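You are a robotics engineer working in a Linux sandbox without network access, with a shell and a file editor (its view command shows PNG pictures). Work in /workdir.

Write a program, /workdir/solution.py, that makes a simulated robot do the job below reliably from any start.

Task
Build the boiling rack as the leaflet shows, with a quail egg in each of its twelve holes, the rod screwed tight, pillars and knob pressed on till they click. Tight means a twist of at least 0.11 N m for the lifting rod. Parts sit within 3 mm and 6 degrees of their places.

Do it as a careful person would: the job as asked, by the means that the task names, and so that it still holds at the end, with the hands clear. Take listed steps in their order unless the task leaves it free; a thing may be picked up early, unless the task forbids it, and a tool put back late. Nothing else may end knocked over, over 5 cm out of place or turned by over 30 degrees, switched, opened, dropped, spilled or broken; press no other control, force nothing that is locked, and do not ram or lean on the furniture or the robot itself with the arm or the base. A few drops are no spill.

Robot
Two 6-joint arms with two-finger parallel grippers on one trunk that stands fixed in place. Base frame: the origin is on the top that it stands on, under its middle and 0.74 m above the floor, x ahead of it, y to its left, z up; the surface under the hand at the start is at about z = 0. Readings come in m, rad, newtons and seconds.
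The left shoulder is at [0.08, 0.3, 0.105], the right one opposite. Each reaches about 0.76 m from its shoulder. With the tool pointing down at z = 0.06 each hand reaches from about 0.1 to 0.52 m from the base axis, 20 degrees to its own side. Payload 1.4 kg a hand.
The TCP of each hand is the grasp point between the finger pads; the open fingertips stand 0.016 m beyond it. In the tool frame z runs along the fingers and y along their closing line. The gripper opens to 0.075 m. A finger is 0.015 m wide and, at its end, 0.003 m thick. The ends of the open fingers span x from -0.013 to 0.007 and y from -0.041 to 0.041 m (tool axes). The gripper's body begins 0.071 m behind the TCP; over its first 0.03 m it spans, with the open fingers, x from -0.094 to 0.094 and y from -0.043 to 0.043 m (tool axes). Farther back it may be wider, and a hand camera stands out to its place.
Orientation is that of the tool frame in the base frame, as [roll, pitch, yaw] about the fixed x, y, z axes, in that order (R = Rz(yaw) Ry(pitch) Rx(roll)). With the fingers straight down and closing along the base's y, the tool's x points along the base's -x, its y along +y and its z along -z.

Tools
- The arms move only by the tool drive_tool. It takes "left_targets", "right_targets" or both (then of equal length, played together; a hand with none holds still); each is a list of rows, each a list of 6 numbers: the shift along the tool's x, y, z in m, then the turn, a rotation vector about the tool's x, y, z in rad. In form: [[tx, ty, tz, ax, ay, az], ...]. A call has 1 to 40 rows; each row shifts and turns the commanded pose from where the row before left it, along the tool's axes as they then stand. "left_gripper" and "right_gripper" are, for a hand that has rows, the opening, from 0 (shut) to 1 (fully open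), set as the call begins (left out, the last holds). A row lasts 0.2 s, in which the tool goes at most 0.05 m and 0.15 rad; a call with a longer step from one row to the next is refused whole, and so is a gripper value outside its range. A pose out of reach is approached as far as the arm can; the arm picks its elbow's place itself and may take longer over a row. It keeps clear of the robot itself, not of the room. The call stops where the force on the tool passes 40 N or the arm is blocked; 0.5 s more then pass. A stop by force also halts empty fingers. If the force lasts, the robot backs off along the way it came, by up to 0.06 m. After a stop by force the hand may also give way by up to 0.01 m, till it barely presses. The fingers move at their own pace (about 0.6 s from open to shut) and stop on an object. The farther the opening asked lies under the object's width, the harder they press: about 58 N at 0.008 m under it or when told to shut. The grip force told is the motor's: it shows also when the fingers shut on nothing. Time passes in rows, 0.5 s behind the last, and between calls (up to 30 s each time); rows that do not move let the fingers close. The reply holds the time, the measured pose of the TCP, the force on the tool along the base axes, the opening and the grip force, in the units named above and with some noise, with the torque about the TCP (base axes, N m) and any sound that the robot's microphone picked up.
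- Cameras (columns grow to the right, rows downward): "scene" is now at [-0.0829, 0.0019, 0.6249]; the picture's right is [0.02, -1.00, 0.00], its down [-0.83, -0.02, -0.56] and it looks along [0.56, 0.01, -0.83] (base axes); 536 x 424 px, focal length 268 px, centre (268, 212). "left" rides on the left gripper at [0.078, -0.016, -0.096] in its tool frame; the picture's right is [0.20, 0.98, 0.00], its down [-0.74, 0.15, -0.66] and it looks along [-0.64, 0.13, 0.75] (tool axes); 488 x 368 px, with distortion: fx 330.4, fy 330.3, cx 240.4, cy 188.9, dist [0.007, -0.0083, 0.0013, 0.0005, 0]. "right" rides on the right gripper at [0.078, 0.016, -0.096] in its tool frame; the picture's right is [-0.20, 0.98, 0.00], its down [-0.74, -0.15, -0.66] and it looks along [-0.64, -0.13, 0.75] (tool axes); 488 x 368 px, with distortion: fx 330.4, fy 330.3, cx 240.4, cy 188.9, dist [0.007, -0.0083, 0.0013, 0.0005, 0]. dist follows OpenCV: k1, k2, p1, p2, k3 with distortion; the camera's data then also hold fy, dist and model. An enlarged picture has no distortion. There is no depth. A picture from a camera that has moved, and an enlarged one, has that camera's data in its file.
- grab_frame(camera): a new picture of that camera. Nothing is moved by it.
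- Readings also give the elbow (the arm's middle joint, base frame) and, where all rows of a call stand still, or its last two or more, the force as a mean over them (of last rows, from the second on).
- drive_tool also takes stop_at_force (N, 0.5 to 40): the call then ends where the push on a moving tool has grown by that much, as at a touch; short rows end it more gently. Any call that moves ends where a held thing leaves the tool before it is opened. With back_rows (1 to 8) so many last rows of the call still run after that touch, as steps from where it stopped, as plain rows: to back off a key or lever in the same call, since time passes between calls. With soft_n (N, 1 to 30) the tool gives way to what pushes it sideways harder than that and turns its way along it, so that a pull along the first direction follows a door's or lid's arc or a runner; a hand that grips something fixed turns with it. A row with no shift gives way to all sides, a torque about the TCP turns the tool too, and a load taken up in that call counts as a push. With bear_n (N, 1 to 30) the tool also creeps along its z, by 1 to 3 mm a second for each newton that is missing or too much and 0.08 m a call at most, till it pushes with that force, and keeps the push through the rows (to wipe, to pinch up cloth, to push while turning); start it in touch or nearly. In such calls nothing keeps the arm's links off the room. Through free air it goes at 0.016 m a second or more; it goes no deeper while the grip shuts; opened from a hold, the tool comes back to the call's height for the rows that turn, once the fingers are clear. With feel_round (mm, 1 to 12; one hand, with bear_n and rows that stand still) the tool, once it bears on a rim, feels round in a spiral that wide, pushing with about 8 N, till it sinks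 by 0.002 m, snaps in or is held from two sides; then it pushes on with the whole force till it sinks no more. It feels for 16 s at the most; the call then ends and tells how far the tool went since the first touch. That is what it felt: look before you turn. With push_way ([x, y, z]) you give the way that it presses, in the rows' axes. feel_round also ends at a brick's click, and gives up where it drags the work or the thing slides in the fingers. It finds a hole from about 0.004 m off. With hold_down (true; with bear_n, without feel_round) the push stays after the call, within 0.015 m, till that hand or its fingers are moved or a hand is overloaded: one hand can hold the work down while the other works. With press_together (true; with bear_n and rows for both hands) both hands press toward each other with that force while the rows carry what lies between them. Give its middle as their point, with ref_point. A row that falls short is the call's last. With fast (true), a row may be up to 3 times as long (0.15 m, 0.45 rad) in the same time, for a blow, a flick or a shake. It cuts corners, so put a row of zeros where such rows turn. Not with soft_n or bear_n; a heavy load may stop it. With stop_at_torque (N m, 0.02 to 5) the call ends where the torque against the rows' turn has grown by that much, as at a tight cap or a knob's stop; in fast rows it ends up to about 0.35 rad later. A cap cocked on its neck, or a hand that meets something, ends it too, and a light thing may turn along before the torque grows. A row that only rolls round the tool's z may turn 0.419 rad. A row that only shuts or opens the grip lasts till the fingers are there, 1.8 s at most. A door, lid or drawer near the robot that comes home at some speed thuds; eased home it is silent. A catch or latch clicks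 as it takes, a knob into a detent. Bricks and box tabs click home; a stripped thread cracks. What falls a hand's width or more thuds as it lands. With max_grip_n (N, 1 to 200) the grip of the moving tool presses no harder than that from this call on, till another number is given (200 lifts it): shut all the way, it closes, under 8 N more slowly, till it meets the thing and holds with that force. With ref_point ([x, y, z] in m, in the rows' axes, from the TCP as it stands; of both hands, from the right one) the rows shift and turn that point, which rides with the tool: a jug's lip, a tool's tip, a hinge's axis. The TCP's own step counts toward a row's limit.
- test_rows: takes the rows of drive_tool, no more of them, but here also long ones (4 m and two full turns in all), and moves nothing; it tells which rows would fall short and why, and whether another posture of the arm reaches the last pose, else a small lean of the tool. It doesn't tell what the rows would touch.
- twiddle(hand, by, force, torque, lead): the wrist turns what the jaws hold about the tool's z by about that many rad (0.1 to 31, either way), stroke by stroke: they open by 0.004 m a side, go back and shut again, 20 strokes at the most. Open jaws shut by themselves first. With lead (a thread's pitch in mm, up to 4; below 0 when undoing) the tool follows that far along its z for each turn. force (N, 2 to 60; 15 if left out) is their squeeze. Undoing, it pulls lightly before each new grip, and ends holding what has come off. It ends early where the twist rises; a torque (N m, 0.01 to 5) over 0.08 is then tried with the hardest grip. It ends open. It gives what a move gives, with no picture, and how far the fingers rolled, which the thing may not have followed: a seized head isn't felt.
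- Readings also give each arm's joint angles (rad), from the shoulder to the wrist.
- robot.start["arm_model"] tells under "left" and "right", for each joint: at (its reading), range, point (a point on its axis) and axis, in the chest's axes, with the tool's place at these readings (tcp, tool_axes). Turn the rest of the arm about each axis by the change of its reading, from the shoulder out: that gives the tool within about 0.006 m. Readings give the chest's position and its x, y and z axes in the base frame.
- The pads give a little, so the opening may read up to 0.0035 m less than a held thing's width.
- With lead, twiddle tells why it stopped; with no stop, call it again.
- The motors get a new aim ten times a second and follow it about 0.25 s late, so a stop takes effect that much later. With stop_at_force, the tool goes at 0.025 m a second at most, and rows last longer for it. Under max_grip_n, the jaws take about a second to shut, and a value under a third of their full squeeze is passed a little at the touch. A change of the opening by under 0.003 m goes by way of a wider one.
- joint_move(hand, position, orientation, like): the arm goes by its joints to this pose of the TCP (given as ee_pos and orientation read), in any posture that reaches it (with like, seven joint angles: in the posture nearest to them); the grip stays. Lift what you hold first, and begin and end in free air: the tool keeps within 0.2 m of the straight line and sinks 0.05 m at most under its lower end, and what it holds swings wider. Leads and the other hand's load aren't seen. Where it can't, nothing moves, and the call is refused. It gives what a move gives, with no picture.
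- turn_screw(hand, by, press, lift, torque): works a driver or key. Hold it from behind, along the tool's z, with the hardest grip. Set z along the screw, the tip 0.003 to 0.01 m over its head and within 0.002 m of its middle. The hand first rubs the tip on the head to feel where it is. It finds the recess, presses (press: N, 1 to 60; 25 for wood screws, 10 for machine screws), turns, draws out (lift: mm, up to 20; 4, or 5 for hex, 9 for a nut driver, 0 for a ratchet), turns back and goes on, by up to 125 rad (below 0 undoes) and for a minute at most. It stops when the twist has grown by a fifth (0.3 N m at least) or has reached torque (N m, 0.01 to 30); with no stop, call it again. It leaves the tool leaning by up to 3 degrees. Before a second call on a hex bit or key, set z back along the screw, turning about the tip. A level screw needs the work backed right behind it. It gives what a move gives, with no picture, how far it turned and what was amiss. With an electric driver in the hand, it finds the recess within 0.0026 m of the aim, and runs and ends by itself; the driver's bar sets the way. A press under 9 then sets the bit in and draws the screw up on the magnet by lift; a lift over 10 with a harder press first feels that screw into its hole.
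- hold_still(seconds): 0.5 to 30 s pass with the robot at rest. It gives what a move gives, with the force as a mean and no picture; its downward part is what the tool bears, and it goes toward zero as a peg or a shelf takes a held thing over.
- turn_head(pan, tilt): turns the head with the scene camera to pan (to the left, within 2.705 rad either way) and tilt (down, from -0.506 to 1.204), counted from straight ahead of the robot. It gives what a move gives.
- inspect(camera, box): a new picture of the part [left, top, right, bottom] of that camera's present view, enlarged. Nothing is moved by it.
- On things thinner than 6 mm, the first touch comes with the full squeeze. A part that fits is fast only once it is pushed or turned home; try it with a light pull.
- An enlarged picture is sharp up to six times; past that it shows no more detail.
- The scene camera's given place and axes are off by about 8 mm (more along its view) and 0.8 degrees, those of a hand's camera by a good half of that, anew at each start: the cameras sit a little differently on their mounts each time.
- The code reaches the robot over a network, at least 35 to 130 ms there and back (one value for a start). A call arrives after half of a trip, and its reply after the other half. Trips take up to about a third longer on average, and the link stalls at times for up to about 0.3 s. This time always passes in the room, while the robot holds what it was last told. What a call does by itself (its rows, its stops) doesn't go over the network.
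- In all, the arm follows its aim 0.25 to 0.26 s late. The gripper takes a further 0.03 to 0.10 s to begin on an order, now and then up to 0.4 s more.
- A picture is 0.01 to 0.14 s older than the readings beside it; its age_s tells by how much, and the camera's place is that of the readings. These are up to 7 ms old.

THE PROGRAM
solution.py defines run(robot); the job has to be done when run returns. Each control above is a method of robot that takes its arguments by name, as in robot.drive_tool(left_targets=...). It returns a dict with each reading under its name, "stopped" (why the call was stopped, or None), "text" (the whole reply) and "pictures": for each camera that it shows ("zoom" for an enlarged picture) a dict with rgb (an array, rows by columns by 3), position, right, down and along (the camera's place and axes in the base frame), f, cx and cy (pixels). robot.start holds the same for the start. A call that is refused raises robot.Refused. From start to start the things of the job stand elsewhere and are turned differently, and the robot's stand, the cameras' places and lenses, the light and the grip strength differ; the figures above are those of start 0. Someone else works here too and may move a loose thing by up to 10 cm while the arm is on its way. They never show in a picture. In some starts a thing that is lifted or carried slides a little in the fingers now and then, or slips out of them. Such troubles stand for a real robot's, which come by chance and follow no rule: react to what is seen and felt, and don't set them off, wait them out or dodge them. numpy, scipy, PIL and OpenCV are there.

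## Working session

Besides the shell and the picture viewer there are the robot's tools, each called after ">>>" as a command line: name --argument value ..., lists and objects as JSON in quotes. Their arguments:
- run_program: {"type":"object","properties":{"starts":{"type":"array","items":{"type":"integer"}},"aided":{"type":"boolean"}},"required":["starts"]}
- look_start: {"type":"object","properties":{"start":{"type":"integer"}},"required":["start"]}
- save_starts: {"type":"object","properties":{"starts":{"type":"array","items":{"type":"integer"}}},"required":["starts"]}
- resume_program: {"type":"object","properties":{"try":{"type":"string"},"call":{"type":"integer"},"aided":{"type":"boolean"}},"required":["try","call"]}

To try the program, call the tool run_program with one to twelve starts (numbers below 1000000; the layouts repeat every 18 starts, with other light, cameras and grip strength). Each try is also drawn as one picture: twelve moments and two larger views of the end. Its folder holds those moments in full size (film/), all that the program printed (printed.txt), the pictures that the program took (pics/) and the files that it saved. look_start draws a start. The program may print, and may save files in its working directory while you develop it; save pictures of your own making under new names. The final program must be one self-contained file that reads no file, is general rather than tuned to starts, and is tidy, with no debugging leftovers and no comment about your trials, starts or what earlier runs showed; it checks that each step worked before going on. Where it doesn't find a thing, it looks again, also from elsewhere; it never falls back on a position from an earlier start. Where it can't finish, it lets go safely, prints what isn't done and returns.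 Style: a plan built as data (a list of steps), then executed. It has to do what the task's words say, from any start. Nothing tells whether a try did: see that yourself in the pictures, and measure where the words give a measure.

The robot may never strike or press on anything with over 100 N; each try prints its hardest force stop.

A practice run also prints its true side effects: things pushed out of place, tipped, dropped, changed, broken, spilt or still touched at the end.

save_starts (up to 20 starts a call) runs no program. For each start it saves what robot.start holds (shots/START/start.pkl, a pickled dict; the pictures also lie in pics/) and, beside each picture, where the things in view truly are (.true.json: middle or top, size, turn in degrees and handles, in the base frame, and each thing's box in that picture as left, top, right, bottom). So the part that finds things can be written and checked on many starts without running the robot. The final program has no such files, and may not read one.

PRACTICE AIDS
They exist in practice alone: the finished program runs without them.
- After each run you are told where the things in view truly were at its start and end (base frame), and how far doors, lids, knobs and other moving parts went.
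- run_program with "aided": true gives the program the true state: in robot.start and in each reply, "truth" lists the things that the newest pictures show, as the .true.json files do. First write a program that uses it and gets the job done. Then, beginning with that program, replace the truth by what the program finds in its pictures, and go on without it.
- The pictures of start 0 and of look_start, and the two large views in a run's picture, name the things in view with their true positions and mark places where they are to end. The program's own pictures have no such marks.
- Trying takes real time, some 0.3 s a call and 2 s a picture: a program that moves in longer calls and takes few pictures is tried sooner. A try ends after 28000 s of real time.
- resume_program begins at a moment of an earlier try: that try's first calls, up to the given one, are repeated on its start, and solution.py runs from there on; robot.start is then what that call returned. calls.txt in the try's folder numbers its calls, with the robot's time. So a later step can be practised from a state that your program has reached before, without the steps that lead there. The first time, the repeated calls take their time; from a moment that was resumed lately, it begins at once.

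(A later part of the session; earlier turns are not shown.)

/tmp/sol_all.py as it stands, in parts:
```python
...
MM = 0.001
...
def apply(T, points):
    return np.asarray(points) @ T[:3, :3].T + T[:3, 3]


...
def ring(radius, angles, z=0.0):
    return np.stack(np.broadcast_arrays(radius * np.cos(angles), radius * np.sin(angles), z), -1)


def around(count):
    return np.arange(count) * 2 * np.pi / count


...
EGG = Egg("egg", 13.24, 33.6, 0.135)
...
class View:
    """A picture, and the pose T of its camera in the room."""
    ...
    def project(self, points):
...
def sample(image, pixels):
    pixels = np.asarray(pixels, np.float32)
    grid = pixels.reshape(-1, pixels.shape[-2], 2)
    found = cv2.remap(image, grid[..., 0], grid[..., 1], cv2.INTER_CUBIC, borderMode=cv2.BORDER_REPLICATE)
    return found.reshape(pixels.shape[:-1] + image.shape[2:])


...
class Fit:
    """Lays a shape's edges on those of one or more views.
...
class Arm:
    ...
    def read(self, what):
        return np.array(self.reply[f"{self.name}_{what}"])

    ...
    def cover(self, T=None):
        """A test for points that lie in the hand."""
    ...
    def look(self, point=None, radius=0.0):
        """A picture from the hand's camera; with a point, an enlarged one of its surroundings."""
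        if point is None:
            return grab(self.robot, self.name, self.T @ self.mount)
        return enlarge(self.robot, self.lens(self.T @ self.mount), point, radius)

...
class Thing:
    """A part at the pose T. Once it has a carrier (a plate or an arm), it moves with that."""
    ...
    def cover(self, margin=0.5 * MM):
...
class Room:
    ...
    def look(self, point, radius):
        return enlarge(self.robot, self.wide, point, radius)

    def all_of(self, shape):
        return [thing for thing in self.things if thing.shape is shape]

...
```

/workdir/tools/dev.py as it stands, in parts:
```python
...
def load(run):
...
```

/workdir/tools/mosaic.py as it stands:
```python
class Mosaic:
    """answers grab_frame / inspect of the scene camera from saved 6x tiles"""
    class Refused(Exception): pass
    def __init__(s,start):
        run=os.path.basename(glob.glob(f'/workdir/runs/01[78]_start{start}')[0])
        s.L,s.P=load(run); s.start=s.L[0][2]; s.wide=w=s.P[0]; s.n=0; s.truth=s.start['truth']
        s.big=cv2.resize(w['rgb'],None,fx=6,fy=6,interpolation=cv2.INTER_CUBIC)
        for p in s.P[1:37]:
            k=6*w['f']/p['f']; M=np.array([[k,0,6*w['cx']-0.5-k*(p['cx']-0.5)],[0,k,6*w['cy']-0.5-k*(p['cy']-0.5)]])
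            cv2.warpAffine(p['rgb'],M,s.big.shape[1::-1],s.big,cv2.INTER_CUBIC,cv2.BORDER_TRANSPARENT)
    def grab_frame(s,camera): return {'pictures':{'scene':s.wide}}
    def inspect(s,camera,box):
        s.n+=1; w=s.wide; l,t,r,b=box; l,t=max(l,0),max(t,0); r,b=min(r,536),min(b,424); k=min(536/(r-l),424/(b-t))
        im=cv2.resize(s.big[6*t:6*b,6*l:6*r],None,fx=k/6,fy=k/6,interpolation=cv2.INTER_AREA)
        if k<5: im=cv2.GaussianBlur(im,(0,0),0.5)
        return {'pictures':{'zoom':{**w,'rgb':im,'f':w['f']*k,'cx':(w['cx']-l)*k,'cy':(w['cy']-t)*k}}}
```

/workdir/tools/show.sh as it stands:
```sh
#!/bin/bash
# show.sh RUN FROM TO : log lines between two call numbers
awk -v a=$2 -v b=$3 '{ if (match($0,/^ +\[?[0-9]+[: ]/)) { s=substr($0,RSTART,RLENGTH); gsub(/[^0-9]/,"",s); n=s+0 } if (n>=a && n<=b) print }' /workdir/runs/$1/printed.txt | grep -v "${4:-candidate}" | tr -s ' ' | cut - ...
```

```bash
cd /workdir && cat > tools/changes.py <<'E'
# changes.py RUN : what the truth shows to have moved while no hand was at it
import sys,glob,pickle,numpy as np
for d in sorted(glob.glob(f'/workdir/runs/{sys.argv[1]}*')):
    L=pickle.load(open(d+'/log.pkl','rb')); known=[]; print('==',d.split('/')[-1]); last=L[0][2]; out=[]
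    for i,l in enumerate(L):
        if 'left_ee_pos' in l[2]: last=l[2]
        hands=np.array([last['left_ee_pos'],last['right_ee_pos']]); shut=[last['left_finger_force']>3,last['right_finger_force']>3]
        for t in l[2].get('truth') or []:
            c=np.array(t['centre']); held=any(np.linalg.norm(h-c)<0.035 and s for h,s in zip(hands,shut))
            same=[k for k in known if k['name']==t['name'] and np.linalg.norm(np.array(k['centre'])-c)<(0.012 if 'fresh' in t['name'] or 'pillar' in t['name'] or 'support' in t['name'] else 0.15)]
            if same:
                k=min(same,key=lambda k:np.linalg.norm(np.array(k['centre'])-c)); known.remove(k); dc=(c-k['centre'])*1000; dy=(t['yaw']-k['yaw']+180)%360-180
                if not held and not k['held'] and (abs(dc).max()>1.5 or abs(dy)>2.5 or abs(t.get('tilt',0)-k.get('tilt',0))>1): out.append(f"{k['i']}-{i} {t['name'].split()[-1]} {(c*1000).round().astype(int).tolist()} d{dc.round().astype(int).tolist()} yaw{dy:+.0f} tilt {k.get('tilt')}>{t.get('tilt')}")
            if not held: known.append({**t,'i':i,'held':held})
    print('\n'.join(out[:int(sys.argv[2]) if len(sys.argv)>2 else 14]),len(out))
E
python3 tools/changes.py 019; cat /tmp/r1.txt /tmp/r2.txt
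```

```text
== 019_start36
205-206 egg [137, -108, 23] d[-1, 0, 0] yaw-16 tilt 90>90
205-206 egg [187, -100, 23] d[0, 1, 0] yaw+8 tilt 90>90
205-206 egg [144, -157, 23] d[-1, 0, 0] yaw-18 tilt 90>91
205-206 egg [152, -206, 23] d[0, 1, 0] yaw+55 tilt 90>90
205-206 egg [201, -199, 23] d[0, 1, 0] yaw-7 tilt 90>91
232-233 egg [137, -108, 23] d[0, 0, 0] yaw-10 tilt 90>90
232-233 egg [186, -101, 23] d[-1, -1, 0] yaw-10 tilt 90>90
232-233 egg [151, -207, 23] d[-1, -1, 0] yaw-10 tilt 90>90
232-233 egg [201, -200, 23] d[0, 0, 0] yaw-4 tilt 91>91
262-263 egg [163, 290, 23] d[-1, 0, 0] yaw-5 tilt 90>90
262-263 egg [213, 296, 23] d[0, 0, 0] yaw-11 tilt 90>90
262-263 egg [169, 240, 23] d[0, 0, 0] yaw+5 tilt 90>90
262-263 egg [219, 246, 23] d[0, 0, 0] yaw-7 tilt 90>89
262-263 egg [224, 196, 23] d[-1, 0, 0] yaw-28 tilt 90>90 116
== 019_start37
325-326 egg [165, 205, 23] d[0, 0, 0] yaw-3 tilt 90>90
325-326 egg [211, 223, 23] d[0, 0, 0] yaw-13 tilt 90>90
325-326 egg [183, 158, 23] d[-1, 0, 0] yaw+9 tilt 90>90
325-326 egg [230, 177, 23] d[0, 0, 0] yaw-9 tilt 90>89
325-326 egg [202, 112, 23] d[0, 0, 0] yaw+42 tilt 90>90
485-486 egg [202, 112, 23] d[0, 0, 0] yaw+7 tilt 90>90 6
== 019_start41
302-303 egg [158, -421, 23] d[0, 0, 0] yaw-5 tilt 90>90
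302-303 egg [207, -412, 23] d[0, 0, 0] yaw-4 tilt 90>90
302-303 egg [167, -470, 23] d[0, 0, 0] yaw-12 tilt 90>91
302-303 egg [217, -461, 23] d[1, 0, 0] yaw+25 tilt 90>90
302-303 egg [225, -510, 23] d[0, 0, 0] yaw-11 tilt 90>91
333-334 egg [147, -37, 23] d[0, 0, 0] yaw-3 tilt 90>90
333-334 egg [189, -64, 23] d[0, 0, 0] yaw-6 tilt 90>90
333-334 egg [120, -80, 23] d[0, -1, 0] yaw+27 tilt 90>91
333-334 egg [162, -106, 23] d[0, 0, 0] yaw-6 tilt 90>89
333-334 egg [136, -148, 23] d[0, 0, 0] yaw-25 tilt 90>90
356-357 egg [148, -38, 23] d[1, -1, 0] yaw-28 tilt 90>89
356-357 egg [190, -65, 23] d[1, -1, 0] yaw-43 tilt 90>89
356-357 egg [164, -107, 23] d[2, -1, 0] yaw-1 tilt 89>90
356-357 egg [137, -149, 23] d[1, -1, 0] yaw+47 tilt 90>89 76
== 019_start43
36-37 base [255, -65, 16] d[17, -7, 0] yaw-1 tilt 0>0
37-38 base [293, -80, 16] d[38, -15, 0] yaw-6 tilt 0>0
267-268 egg [192, 204, 23] d[0, 0, 0] yaw-4 tilt 90>90
267-268 egg [176, 157, 23] d[0, 0, 0] yaw+27 tilt 90>91
267-268 egg [224, 141, 23] d[1, 0, 0] yaw-7 tilt 90>89
267-268 egg [160, 110, 23] d[0, 0, 0] yaw+65 tilt 90>90
267-268 egg [207, 94, 23] d[0, 0, 0] yaw-26 tilt 90>90
289-290 egg [245, -224, 23] d[-1, 0, 0] yaw+15 tilt 90>90
289-290 egg [209, -285, 23] d[0, -1, 0] yaw-11 tilt 90>91
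289-290 egg [258, -272, 23] d[0, 0, 0] yaw+3 tilt 90>89
289-290 egg [222, -333, 23] d[0, 0, 0] yaw+66 tilt 90>90
289-290 egg [270, -321, 23] d[0, 0, 0] yaw-8 tilt 90>91
290-291 egg [244, -224, 23] d[-1, 0, 0] yaw-21 tilt 90>90
301-302 egg [328, -46, 24] d[0, 0, 0] yaw-15 tilt 90>90 67
```

```bash
cd /workdir && sleep 420; cat /tmp/r1.txt /tmp/r2.txt; ps aux | grep replay | head -3; tail -n 3 /tmp/rp019_start41/out.txt | cut -c1-200
```

```text
019_start41 1145 1145
019_start43 924 924
019_start36 735 735
019_start37 491 491
agent     5576  0.0  0.0   4320  2672 ?        S    18:49   0:00 grep replay
  1141: saved None
real 734 cpu 676 calls 1145
                                                                                                                                                                                                        
```

```bash
cd /workdir && export OMP_NUM_THREADS=1 && cat > tools/cases.py <<'E'
exec(open('/workdir/tools/dev.py').read())
class _A(Arm):
    def __init__(s,side,T,w): s.side,s._T,s._w=side,T,w
    T=property(lambda s:s._T); width=property(lambda s:s._w)
def covers_of(c): return [Thing(globals()[d[0]],d[1]).cover() if len(d)==2 else _A(*d).cover() for d in c['covers']]
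def cases(pattern,key='case',want=lambda c:True):
    for d in sorted(glob.glob(f'/workdir/runs/{pattern}*')):
        L=pickle.load(open(d+'/log.pkl','rb'))
        fs=[f for f in sorted(glob.glob(d+'/pics/*.png'),key=lambda f:int(os.path.basename(f).split('_')[0])) if not os.path.basename(f).startswith('000')]
        calls=[i for i,l in enumerate(L) if i and l[2]['pictures']]
        for i,f in zip(calls,fs[len(fs)-len(calls):]):
            name,k,r=L[i]
            if key in r:
                c=dict(r[key],id=f"{d.split('start')[-1]}:{i}",cam=k['camera'],truth=r.get('truth'))
                if want(c):
                    p=dict(next(iter(r['pictures'].values())),rgb=cv2.imread(f)[:,:,::-1].copy())
                    c['view']=View(k['camera'],p,c['viewT']); c['shape']=globals()[c['shape']]
                    yield c
E
python3 tools/pic.py 4 0.82 019 41:934 41:936 41:447 41:448 43:397 43:501 36:101 37:321; grep "candidate egg" runs/019_start41/printed.txt | tail -n 22 | tr -s ' ' | cut -d' ' -f2,7-
```

```text
960: [163.94 -45.64 5.7 ] score 0.548 share 0.578 37 agree 0.412
961: [ 246.21 -516.43 5.7 ] score 0.54 share 0.947 36 agree 0.637
962: [ 220.19 -403.97 5.7 ] score 0.497 share 0.488 21 agree 0.45
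963: [ 453.35 -252.96 5.7 ] score 0.487 share 0.0 0 agree 0.0
964: [ 156.86 -156.67 5.7 ] score 0.455 share 0.918 56 agree 0.574
1036: [ 110.27 -128.86 5.7 ] score 0.625 share 0.554 36 agree 0.522
1037: [136.38 -87.13 5.7 ] score 0.613 share 0.562 36 agree 0.501
1038: [ 152.15 -155.59 5.7 ] score 0.578 share 0.426 26 agree 0.361
1039: [ 177.31 -113.77 5.7 ] score 0.559 share 0.484 30 agree 0.397
1040: [162.37 -45.74 5.7 ] score 0.555 share 0.516 33 agree 0.43
1041: [ 216.77 -406.79 5.7 ] score 0.514 share 0.465 20 agree 0.364
1042: [ 190.71 -508.03 5.7 ] score 0.497 share 0.425 17 agree 0.434
1043: [ 452.83 -252.88 5.7 ] score 0.491 share 0.0 0 agree 0.0
1044: [ 238.26 -498.64 5.7 ] score 0.476 share 0.605 23 agree 0.361
1072: [ 110.28 -129.22 5.7 ] score 0.656 share 0.569 37 agree 0.493
1073: [136.43 -87.57 5.7 ] score 0.589 share 0.5 32 agree 0.51
1074: [ 177.38 -113.32 5.7 ] score 0.572 share 0.484 30 agree 0.392
1075: [ 152.78 -155.63 5.7 ] score 0.569 share 0.656 40 agree 0.442
1076: [162.64 -46.12 5.7 ] score 0.559 share 0.5 32 agree 0.46
1077: [ 216.65 -406.69 5.7 ] score 0.512 share 0.442 19 agree 0.449
1078: [ 453.55 -252.68 5.7 ] score 0.49 share 0.0 0 agree 0.0
1079: [209.6 -72.88 5.7 ] score 0.394 share 0.903 56 agree 0.486
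```

View /tmp/m.png

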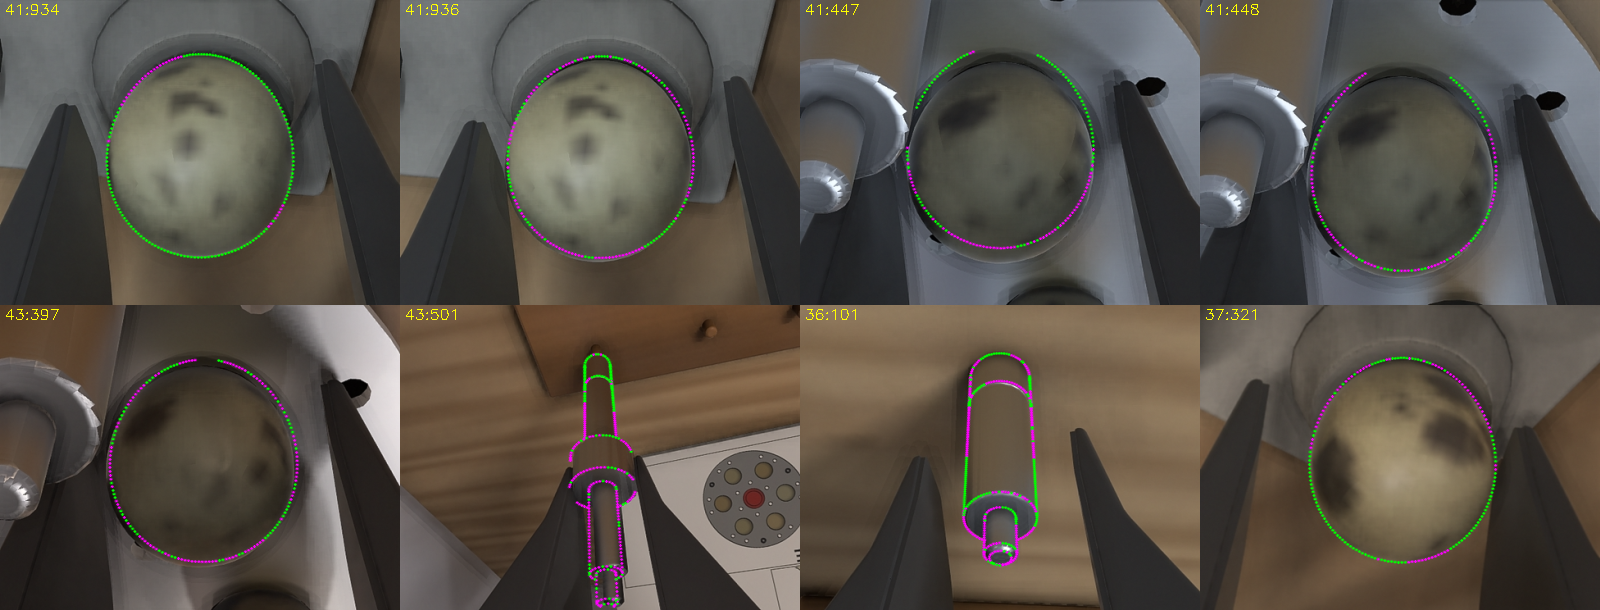

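```bash
cd /workdir && export OMP_NUM_THREADS=1 && cat > /tmp/d5.py <<'E'
exec(open('/workdir/tools/cases.py').read()); exec(open('/workdir/tools/mosaic.py').read())
def dbg(*a): pass
def feat(view,T):
    body=view.project(apply(T,np.vstack([ring(r*EGG.radius,around(12),0.6*EGG.height) for r in (0.25,0.5,0.75)])))
    ground=view.project(ring(18*MM,around(24))+T[:3,3])
    g=sample(view.smooth,body)[:,1]
    return np.median(sample(view.blueness,body))/np.percentile(sample(view.blueness,ground),70), np.percentile(sample(view.blueness,body),25)/np.percentile(sample(view.blueness,ground),70), np.percentile(g,70)/np.median(sample(view.smooth,ground)[:,1])
tr=[];fa=[]
for c in cases('019',want=lambda c:c['shape']=='EGG' and c['cam']=='scene'):
    ok=any('fresh' in t['name'] and norm(np.array(t['centre'][:2])-c['fitT'][:2,3])<0.02 for t in c['truth'])
    (tr if ok else fa).append(feat(c['view'],c['fitT']))
for s in range(18,36):
    rb=Mosaic(s)
    class U(pickle.Unpickler):
        def persistent_load(self,k): return rb if k=='robot' else globals()[k]
    room=U(open(f'/tmp/room{s}.pkl','rb')).load()
    for e in room.all_of(EGG): tr.append(feat(room.look(e.middle,0.08),e.T))
print(len(tr),np.percentile(tr,[0,1,50,95,99,100],axis=0).T); print(len(fa),np.percentile(fa,[0,5,10,25,50,100],axis=0).T)
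E
cat > /tmp/d6.py <<'E'
exec(open('/workdir/tools/cases.py').read())
from collections import defaultdict
D=defaultdict(list)
for c in cases('019',want=lambda c:c['cam']!='scene' and c['span']<0.005):
    v,sh,T,give=c['view'],c['shape'],c['T'],c['give']; cov=covers_of(c)
    a=Fit([v],sh,c['fitT'],give,cov,0.05*MM,expected=T)
    if a.share>0.7: continue
    b=Fit([v],sh,c['fitT'],give,cov,0.6*MM,expected=T); d=Fit([v],sh,T,give,cov,1.0*MM); d=Fit([v],sh,d.T,give,cov,0.5*MM,expected=T)
    print(c['id'],sh.name,'%.2f %.2f %.2f'%(a.share,b.share,d.share),'moved %.1f %.1f'%(norm(b.T[:3,3]-a.T[:3,3])/MM,norm(d.T[:3,3]-a.T[:3,3])/MM)) if a.share<0.56 or max(b.share,d.share)>a.share+0.15 else 0
E
python3 /tmp/d5.py & python3 /tmp/d6.py > /tmp/b.txt; wait; cat /tmp/b.txt
```

```text
322 [[0.736 0.739 0.847 0.938 0.958 0.971]
 [0.708 0.711 0.828 0.903 0.924 0.949]
 [1.286 1.425 1.756 2.18  2.905 3.447]]
62 [[0.576 0.732 0.756 0.857 0.979 1.08 ]
 [0.562 0.702 0.746 0.839 0.966 1.077]
 [0.662 0.697 0.705 0.729 0.964 3.585]]
36:101 pillar 0.43 0.42 0.50 moved 0.0 0.8
36:390 rod 0.51 0.51 0.55 moved 0.0 1.4
36:392 rod 0.56 0.56 0.49 moved 0.0 0.5
36:394 rod 0.55 0.55 0.46 moved 0.0 0.8
37:229 pillar 0.51 0.50 0.51 moved 0.0 0.0
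37:231 pillar 0.49 0.49 0.48 moved 0.0 1.1
41:216 pillar 0.50 0.51 0.43 moved 0.0 1.2
41:238 pillar 0.46 0.46 0.43 moved 0.0 4.2
41:351 egg 0.65 0.76 0.81 moved 0.9 1.0
41:447 egg 0.55 0.55 0.87 moved 0.0 2.3
41:448 egg 0.41 0.43 0.36 moved 0.0 1.1
41:450 egg 0.42 0.43 0.71 moved 0.0 1.9
41:468 egg 0.41 0.74 0.55 moved 0.4 5.7
41:936 egg 0.40 0.40 0.83 moved 0.0 0.7
43:397 egg 0.34 0.40 0.78 moved 0.4 1.3
43:501 rod 0.40 0.40 0.46 moved 0.0 0.1
43:779 egg 0.60 0.75 0.83 moved 0.9 0.3
43:786 egg 0.56 0.56 0.60 moved 0.4 1.6
43:829 egg 0.64 0.65 0.92 moved 0.0 1.0
```

```bash
cd /workdir && tools/show.sh 019_start36 333 344 'candidate' 150; tools/show.sh 019_start36 684 692 'candidate' 150; grep -h "calibrated\|PRESSED\| LEFT [pku]" runs/019_start{36,41}/printed.txt | tr -s ' ' | cut -c1-120; python3 - <<'E'
import re,glob
for d in sorted(glob.glob('/workdir/runs/019*')):
    s=''
    for l in open(d+'/printed.txt'):
        if 'pick error' in l: s+='p'
        elif 'gripped' in l: s+='G'
        elif 'line up' in l: s+='l'
        elif 'set in' in l: s+='S'
        elif ': press ' in l: s+='!'
        elif 'rod left' in l: s+='r'
        elif 'MOUNTED' in l: s+=' '
    print(s)
E
```

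```text
 334: see egg share 0.964 161 agree 0.677 off [ 0.76 -0.14 0.34 0. -0. -0. ] pinch [ 1.44 -0.56 9.37]
 334: speckles 0.455 0.846
 334: TRUTH fresh quail egg [0.281, 0.102, 0.024] yaw 95.0 tilt 90 [0.007, 0.041] LEAN 0
 334: EGG LEFT 0.455 None
 335: MOUNTED egg None
 335: plan egg [0.16 0.29 0.02] 1.715 left [285. -8.] [0.23 0.08 0.01]
 337: see egg share 0.952 140 agree 0.683 off [-0.82 -0.47 0.77 -0. 0. -0. ] pinch [-2.98 0.44 53.43]
 [338 drive_tool] left hand out of reach, approached as far as the arm can: row 3 (row 3: the arm would meet the robot's body; short by 0.007 m and 0.
 339: see egg share 0.964 161 agree 0.691 off [ 0.26 -0.13 0.42 -0. 0. 0. ] pinch [-2.6 0.63 38.56]
 339: pick error [-2.6 0.63 29.06]
 341: see egg share 0.97 162 agree 0.652 off [-0.35 -0.08 -0.37 -0. 0. 0. ] pinch [-1.59 -0.02 18.59]
 341: speckles 0.0 0.944
 341: pick error [-1.58 -0.01 9.09]
 343: see egg share 0.964 161 agree 0.651 off [ 0.08 -0.1 -0.19 -0. 0. 0. ] pinch [-0.66 -0.2 12.5 ]
 343: speckles 0.3 0.931
 343: pick error [-0.66 -0.2 2.99]
 684: MOUNTED egg None
 684: plan egg [0.17 0.24 0.02] 2.493 left [270. 24.] [0.23 0.08 0.06]
 686: see egg share 0.914 117 agree 0.7 off [-2.89 -0.36 0.46 -0. -0. -0. ] pinch [18.43 -2.98 51.36]
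 [687 drive_tool] left hand out of reach, approached as far as the arm can: row 2 (row 2: the arm would meet the robot's body; short by 0.011 m and 0.
 688: see egg share 0.884 122 agree 0.655 off [ 0.17 -0.4 0.22 -0. 0. -0. ] pinch [15.36 -1.72 40.99]
 688: pick error [15.36 -1.72 31.49]
 690: see egg share 0.669 81 agree 0.492 off [ 0.53 -1.2 -0.56 -0. 0. 0. ] pinch [-1.32 -0.49 10.26]
 690: speckles 0.674 0.829
 690: pick error [-1.02 -0.66 0.14]
 692: see egg share 0.758 91 agree 0.539 off [ 0.19 -0.3 -0.61 -0. 0. -0. ] pinch [-0.42 0.11 10.28]
 692: speckles 0.674 0.84
 692: pick error [-0.14 -0.06 0.11]
 66: calibrated left misfit [3.8 4.36 2.68 3.26 2.72 4.95 5.06 2.56 2.6 1.75] off [-0.13 -0.45 -0.21 0.42 -1.87 1.96] sa
 97: calibrated right misfit [2.9 3.05 3.27 2.06 1.8 2.14 1. 1.6 2.15 4.21] off [-0.02 -0.08 -0.14 2.21 0.89 -3.19] sag 
 115: PRESSED [-0.77 -0.93 0.03] [-3.62 -0.49 0. ]
 118: LEFT pillar [-0.34 -0.58 0.48] None
 167: PRESSED [-0.59 -0.43 0.7 ] [-2.79 3.58 0. ]
 170: LEFT pillar [-0.4 -0.3 -0.5] None
 194: PRESSED [-0.73 0.59 -0.06] [ 6.61 8.07 -0. ]
 197: LEFT pillar [-0.59 0.48 -0.09] None
 384: LEFT upper tier [-0.01 -0.01 -0.03] None
 727: PRESSED [-0.18 -0.02 -0.18] [-12.98 9.44 0. ]
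 730: LEFT knob [-0.33 -0.38 -0.22] None
 159: calibrated left misfit [8.48 6.23 4.84 2.82 2.38 2.89 2.8 5.55 2.17 2.01] off [ 0.05 -1.75 -1.83 -2.46 0.68 0.15] 
 159: calibrated left misfit [6.36 4.59 2.37 3.05 3.29 2.29 5.24 1.62 2.14] off [ 0.2 -1.82 -1.79 -2.37 0.78 0.19] sag [
 190: calibrated right misfit [4.2 2.08 1.66 2.07 2.08 3.56 1.72 1.51 1.97 1.44] off [-0.54 -0.77 -1.24 1.3 -2.03 2.36] 
 208: PRESSED [-0.3 0.19 0.33] [ 1.36 -3.11 0. ]
 211: LEFT pillar [-0.16 0.12 -1.05] None
 230: PRESSED [-0.86 -0.17 0.86] [ 0.68 6.03 -0. ]
 233: LEFT pillar [-0.59 -0.09 0.29] None
 292: PRESSED [-0.07 0.11 -0.11] [4.1 4.05 0. ]
 295: LEFT pillar [-0.13 0.21 0.03] None
 620: LEFT upper tier [-0.01 -0. -0.01] None
 1137: PRESSED [ 0.13 0.51 -0.14] [-5.6 6.95 0. ]
 1140: LEFT knob [-0.21 0.29 -0.01] None
pGllS!! ppppGlllllSSSllllSS!! pGllllS!! !ppGlllllS pppGllllS pppppGlllllllS ppppGlllS pppGlllS ppppGllS pppGlllS pppGlllllSrrrrr pppGpGppGpGpppGppGpppGpGpGpGpGpppGpppGlllS ppppGllllllS pGlllS ppppGllS pGlllS pppGllS pGlllS!!! !
ppGlllllS!! ppGllllS!! pppppppppGppGlllSS!!! !pppppG!
pGllS!! pGllS!! ppppppGlllSSSllllSSSllS!! !ppGlllllS pppppGlllllS pGllS pppppGllllS pppGlllS pppGlllllSppGllllllS ppGllS ppppGllllSrrrrrr pppGppGppGpGpGppGppGppGpGpGppGppGppGpGppppGlllS pppGlllS pGllllS pppGllllS ppppGllS pppGllS pppppGlllllllS!! !
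pppGllS!! pppGlllS!!! ppppppGlllSS!! !pppGlllS ppGlllS pppGlllS ppppGllS ppGllllS ppGlllSppppGlllllllllllllS pppppGlllllllSrrrrrr pppGppGppGpGppGppGpppGppGpGpGppGppGpGpppGppGlllS pppGllllllS pGllS pGlllS ppGllS ppGlllS ppppppGlllllS!!! !
```

```bash
cd /workdir && ls && wc -l src/*.py
```

```text
__pycache__
exp
pics
runs
shots
solution.py
src
start0
tools
   97 src/10_geometry.py
  148 src/20_shapes.py
  292 src/30_vision.py
  245 src/40_arm.py
  318 src/50_room.py
  125 src/60_moves.py
  425 src/70_hands.py
  126 src/80_steps.py
 1776 total
```

```bash
cd /workdir && cat src/10_*.py src/20_*.py
```

```text
"""Builds the quail egg boiling rack: pillars, six eggs, upper tier, rod, six eggs, knob.

The hole pattern of the rack's plates serves as a gauge. It levels the head camera, calibrates both
arms, and tells where a hand is while it sets a part in. Lengths are in metres, poses are 4x4 matrices.
"""
from collections import namedtuple
from functools import cached_property

import cv2
import numpy as np
from numpy.linalg import inv, norm
from scipy.ndimage import median_filter
from scipy.optimize import least_squares, linear_sum_assignment
from scipy.spatial import cKDTree
from scipy.spatial.transform import Rotation

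MM = 0.001
DEG = np.pi / 180
UP = np.array([0.0, 0.0, 1.0])


class Trouble(Exception):
    """A step did not work this time."""


# ---------------------------------------------------------------- geometry

def rot(vector):
    return cv2.Rodrigues(np.array(vector, float))[0]


def rotvec(matrix):
    return Rotation.from_matrix(matrix).as_rotvec()


def pose(shift=(0, 0, 0), turn=(0, 0, 0)):
    T = np.eye(4)
    T[:3, :3], T[:3, 3] = rot(turn), shift
    return T


def apply(T, points):
    return np.asarray(points) @ T[:3, :3].T + T[:3, 3]


def moved(T, shift=(0, 0, 0), turn=(0, 0, 0)):
    """T shifted, and turned about its own origin, along the outer frame's axes."""
    out = T.copy()
    out[:3, :3] = rot(turn) @ T[:3, :3]
    out[:3, 3] += shift
    return out


def turned_about(point, angle):
    """A turn round the upright through point."""
    return pose(point, UP * angle) @ pose(-point)


def between(A, B):
    """The shift and turn that take pose A to pose B."""
    return np.r_[B[:3, 3] - A[:3, 3], rotvec(B[:3, :3] @ A[:3, :3].T)]


def unit(v):
    return v / np.maximum(norm(v, axis=-1, keepdims=True), 1e-12)


def ring(radius, angles, z=0.0):
    return np.stack(np.broadcast_arrays(radius * np.cos(angles), radius * np.sin(angles), z), -1)


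def around(count):
    return np.arange(count) * 2 * np.pi / count


def heading(v):
    return np.arctan2(v[1], v[0])


def wrapped(angle):
    return (angle + np.pi) % (2 * np.pi) - np.pi


def tilt(T):
    return np.arccos(np.clip(T[2, 2], -1, 1))


def along(origin, axis):
    """A pose at origin whose z points along axis."""
    swing = np.cross(UP, axis) + [1e-9, 0, 0]
    return pose(origin, unit(swing) * np.arctan2(norm(swing), axis[2]))


def levelled(T, z):
    return pose([T[0, 3], T[1, 3], z], UP * heading(T[:, 0]))


# ---------------------------------------------------------------- the shapes of the parts

class Turned:
    """A solid of revolution about z, given as (radius, height) corners in mm from the foot up."""

    def __init__(self, name, profile):
        self.name = name
        self.r, self.z = np.array(profile, float).T * MM
        self.height, self.radius = self.z[-1], self.r.max()

    def radius_at(self, z):
        return np.interp(z, self.z + np.arange(len(self.z)) * 1e-9, self.r)

    def contains(self, points, margin=0.0):
        z = points[..., 2]
        return ((z > self.z[0] - margin) & (z < self.height + margin)
                & (np.hypot(points[..., 0], points[..., 1]) < self.radius_at(z) + margin))

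    def edges(self, eye, step):
        """Points on the outline and on the creases as seen from eye, and the edges' directions there."""
        points, ways = [], []
        for r0, z0, r1, z1 in zip(self.r, self.z, self.r[1:], self.z[1:]):
            if z1 - z0 < 1e-6:
                continue
            cosine = (r0 + (r1 - r0) / (z1 - z0) * (eye[2] - z0)) / max(np.hypot(*eye[:2]), 1e-9)
            count = int((z1 - z0) / step)
            for side in (-1, 1) if abs(cosine) < 1 and count else ():
                angle = heading(eye) + side * np.arccos(cosine)
                low, high = ring(r0, angle, z0), ring(r1, angle, z1)
                points.append(low + np.outer((np.arange(count) + 0.5) / count, high - low))
                ways.append(np.tile(unit(high - low), (count, 1)))
        for r, z in zip(self.r, self.z):
            angles = around(int(2 * np.pi * r / step) + 1)
            points.append(ring(r, angles, z))
            ways.append(ring(1, angles + np.pi / 2))
        points, ways = np.vstack(points), np.vstack(ways)
        seen = ~self.contains(sight_lines(points, eye, 0.7 * MM, 60), -0.1 * MM).any(1)
        return points[seen], ways[seen]

    @cached_property
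    def cloud(self):
        levels = np.linspace(self.z[0], self.height, int((self.height - self.z[0]) / (6 * MM)) + 2)
        return np.vstack([ring(self.radius_at(z), around(10), z) for z in levels])


class Egg(Turned):
    """An egg on its pointed end: an ellipsoid that tapers toward the foot."""

    def __init__(self, name, radius, height, taper):
        up = np.sin(np.linspace(-np.pi / 2, np.pi / 2, 121))
        super().__init__(name, np.c_[radius * np.sqrt(1 - up ** 2) * (1 + taper * up), height / 2 * (1 + up)])
        self.facing = np.arctan2(-np.gradient(self.r), np.gradient(self.z))

    def surface(self, normals):
        r, z = (np.interp(np.arcsin(normals[:, 2]), self.facing, values) for values in (self.r, self.z))
        return ring(r, heading(normals.T), z)

    def edges(self, eye, step):
        sight = eye - UP * self.height / 2
        outward = apply(along([0, 0, 0], unit(sight)), ring(1, around(int(2 * np.pi * self.radius / step))))
        return self.surface(unit(outward + sight * self.radius / (sight @ sight))), np.cross(unit(sight), outward)


class Plate:
    """A perforated disc of the rack, with its origin in the middle of its upper face."""
    radius, thickness, height = 78 * MM, 3 * MM, 0.0

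    def __init__(self, name, more_holes, bosses):
        self.name, self.bosses = name, bosses
        six = around(6)
        drains = np.vstack([ring(26 * MM, six + 30 * DEG), ring(69 * MM, six - 9 * DEG), ring(69 * MM, six + 9 * DEG)])
        self.holes = [(p, 10.5 * MM) for p in EGG_HOLES] + [(p, 2.75 * MM) for p in drains] + more_holes

    def contains(self, points, margin=0.0):
        z = points[..., 2]
        inside = (z < 0) & (z > -self.thickness - margin) & (norm(points[..., :2], axis=-1) < self.radius + margin)
        for place, boss in self.bosses:
            inside |= boss.contains(points - place, margin)
        return inside

    def edges(self, eye, step):
        """Points on the rims of the holes and of the disc; seen from above, the metal lies right of each way."""
        points, ways = [], []
        for centre, radius in self.holes + [(np.zeros(3), -self.radius)]:
            angles = around(60 if radius < 0 else max(10, int(2 * np.pi * radius / max(step, 2 * MM))))
            points.append(centre + ring(radius, angles))
            ways.append(ring(1, angles + np.pi / 2))
        points, ways = np.vstack(points), np.vstack(ways)
        seen = ~self.contains(sight_lines(points, eye, 2 * MM, 25), 0.5 * MM).any(1)
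        return points[seen], ways[seen]

    @cached_property
    def cloud(self):
        disc = [ring(r, around(int(r / (1.3 * MM))), z) for r in np.linspace(13 * MM, self.radius, 6)
                for z in (0, -self.thickness)]
        return np.vstack(disc + [place + boss.cloud for place, boss in self.bosses])


def sight_lines(points, eye, step, count):
    """For each point, count samples on its way toward the eye."""
    return points[:, None] + unit(eye - points)[:, None] * (np.arange(1, count + 1) * step)[:, None]


def hand_distance(points, width, side):
    """Roughly how far points in the tool frame are from the fingers, the gripper's body and its camera."""
    x, y, z = np.moveaxis(points, -1, 0) / MM
    levels = [-70, -55, -40, -20, -5, 16]
    back = np.interp(z, levels, [-97, -97, -58, -38, -25, -4])
    inner = np.interp(z, levels, [5, 4.5, 3.5, 2.3, 1.2, 0]) + width / MM / 2
    outer = np.interp(z, levels, [30, 30, 24, 15, 9, 3]) + width / MM / 2

    def outside(*gaps):
        gaps = np.array(gaps)
        return norm(np.maximum(gaps, 0), axis=0) + np.minimum(gaps.max(0), 0)

    finger = outside(np.maximum(x - 6.5, 0.7 * (back - x)), np.maximum(inner - abs(y), abs(y) - outer),
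                     abs(z + 27) - 43)
    body = outside(abs(x + 44) - 52, abs(y) - 45, abs(z + 80) - 15)
    wrist = outside(np.hypot(x + 44, y) - 40, abs(z + 150) - 55)
    bar = outside(abs(x - 30) - 55, abs(y + 10 * side) - 16, abs(z + 122) - 18)
    camera = norm([x - 87, y + 18 * side, z + 107], axis=0) - 23
    return np.min([finger, body, wrist, bar, camera], 0) * MM


EGG_HOLES = ring(48 * MM, around(6))
PEG_PLACES = ring(68 * MM, around(3) + 90 * DEG)
PEG = Turned("peg", [(3, 0), (3, 9), (2, 10)])
STUD = Turned("stud", [(3, 0), (3, 15), (2, 16)])
HUB = Turned("hub", [(12, 0), (12, 16.7)])
BASE = Plate("base", [], [(place, PEG) for place in PEG_PLACES] + [(np.zeros(3), STUD)])
TIER = Plate("upper tier", [(place, 3.9 * MM) for place in PEG_PLACES], [(np.zeros(3), HUB)])
PILLAR = Turned("pillar", [(7, 0), (7, 11), (7, 46), (3, 46), (3, 55), (2, 56)])
ROD = Turned("rod", [(6.5, 0), (6.5, 19), (6.5, 66), (12, 66), (12, 82), (5, 82), (5, 115), (3, 115), (3, 124), (2, 125)])
KNOB = Turned("knob", [(11, 0), (11, 14), (16, 14), (16, 23), (12, 26)])
EGG = Egg("egg", 13.24, 33.6, 0.135)
CUP = Turned("cup", [(19, -6), (15, 8)])  # of the egg holder, from its egg's foot

BASE_TOP = 15 * MM  # heights over the table
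BOARD_TOP = 8 * MM
EGG_IN_CUP = 5.7 * MM

EGG_SEATS = EGG_HOLES - UP * 8 * MM  # places of a part's origin on the part that holds it
TIER_SEAT = UP * 49 * MM
KNOB_SEAT = UP * 115 * MM
EGG_PLACES = np.vstack([EGG_SEATS, EGG_SEATS + TIER_SEAT])
THREAD, PITCH, TIGHT = 5.5 * MM, 1 * MM, 0.11
```

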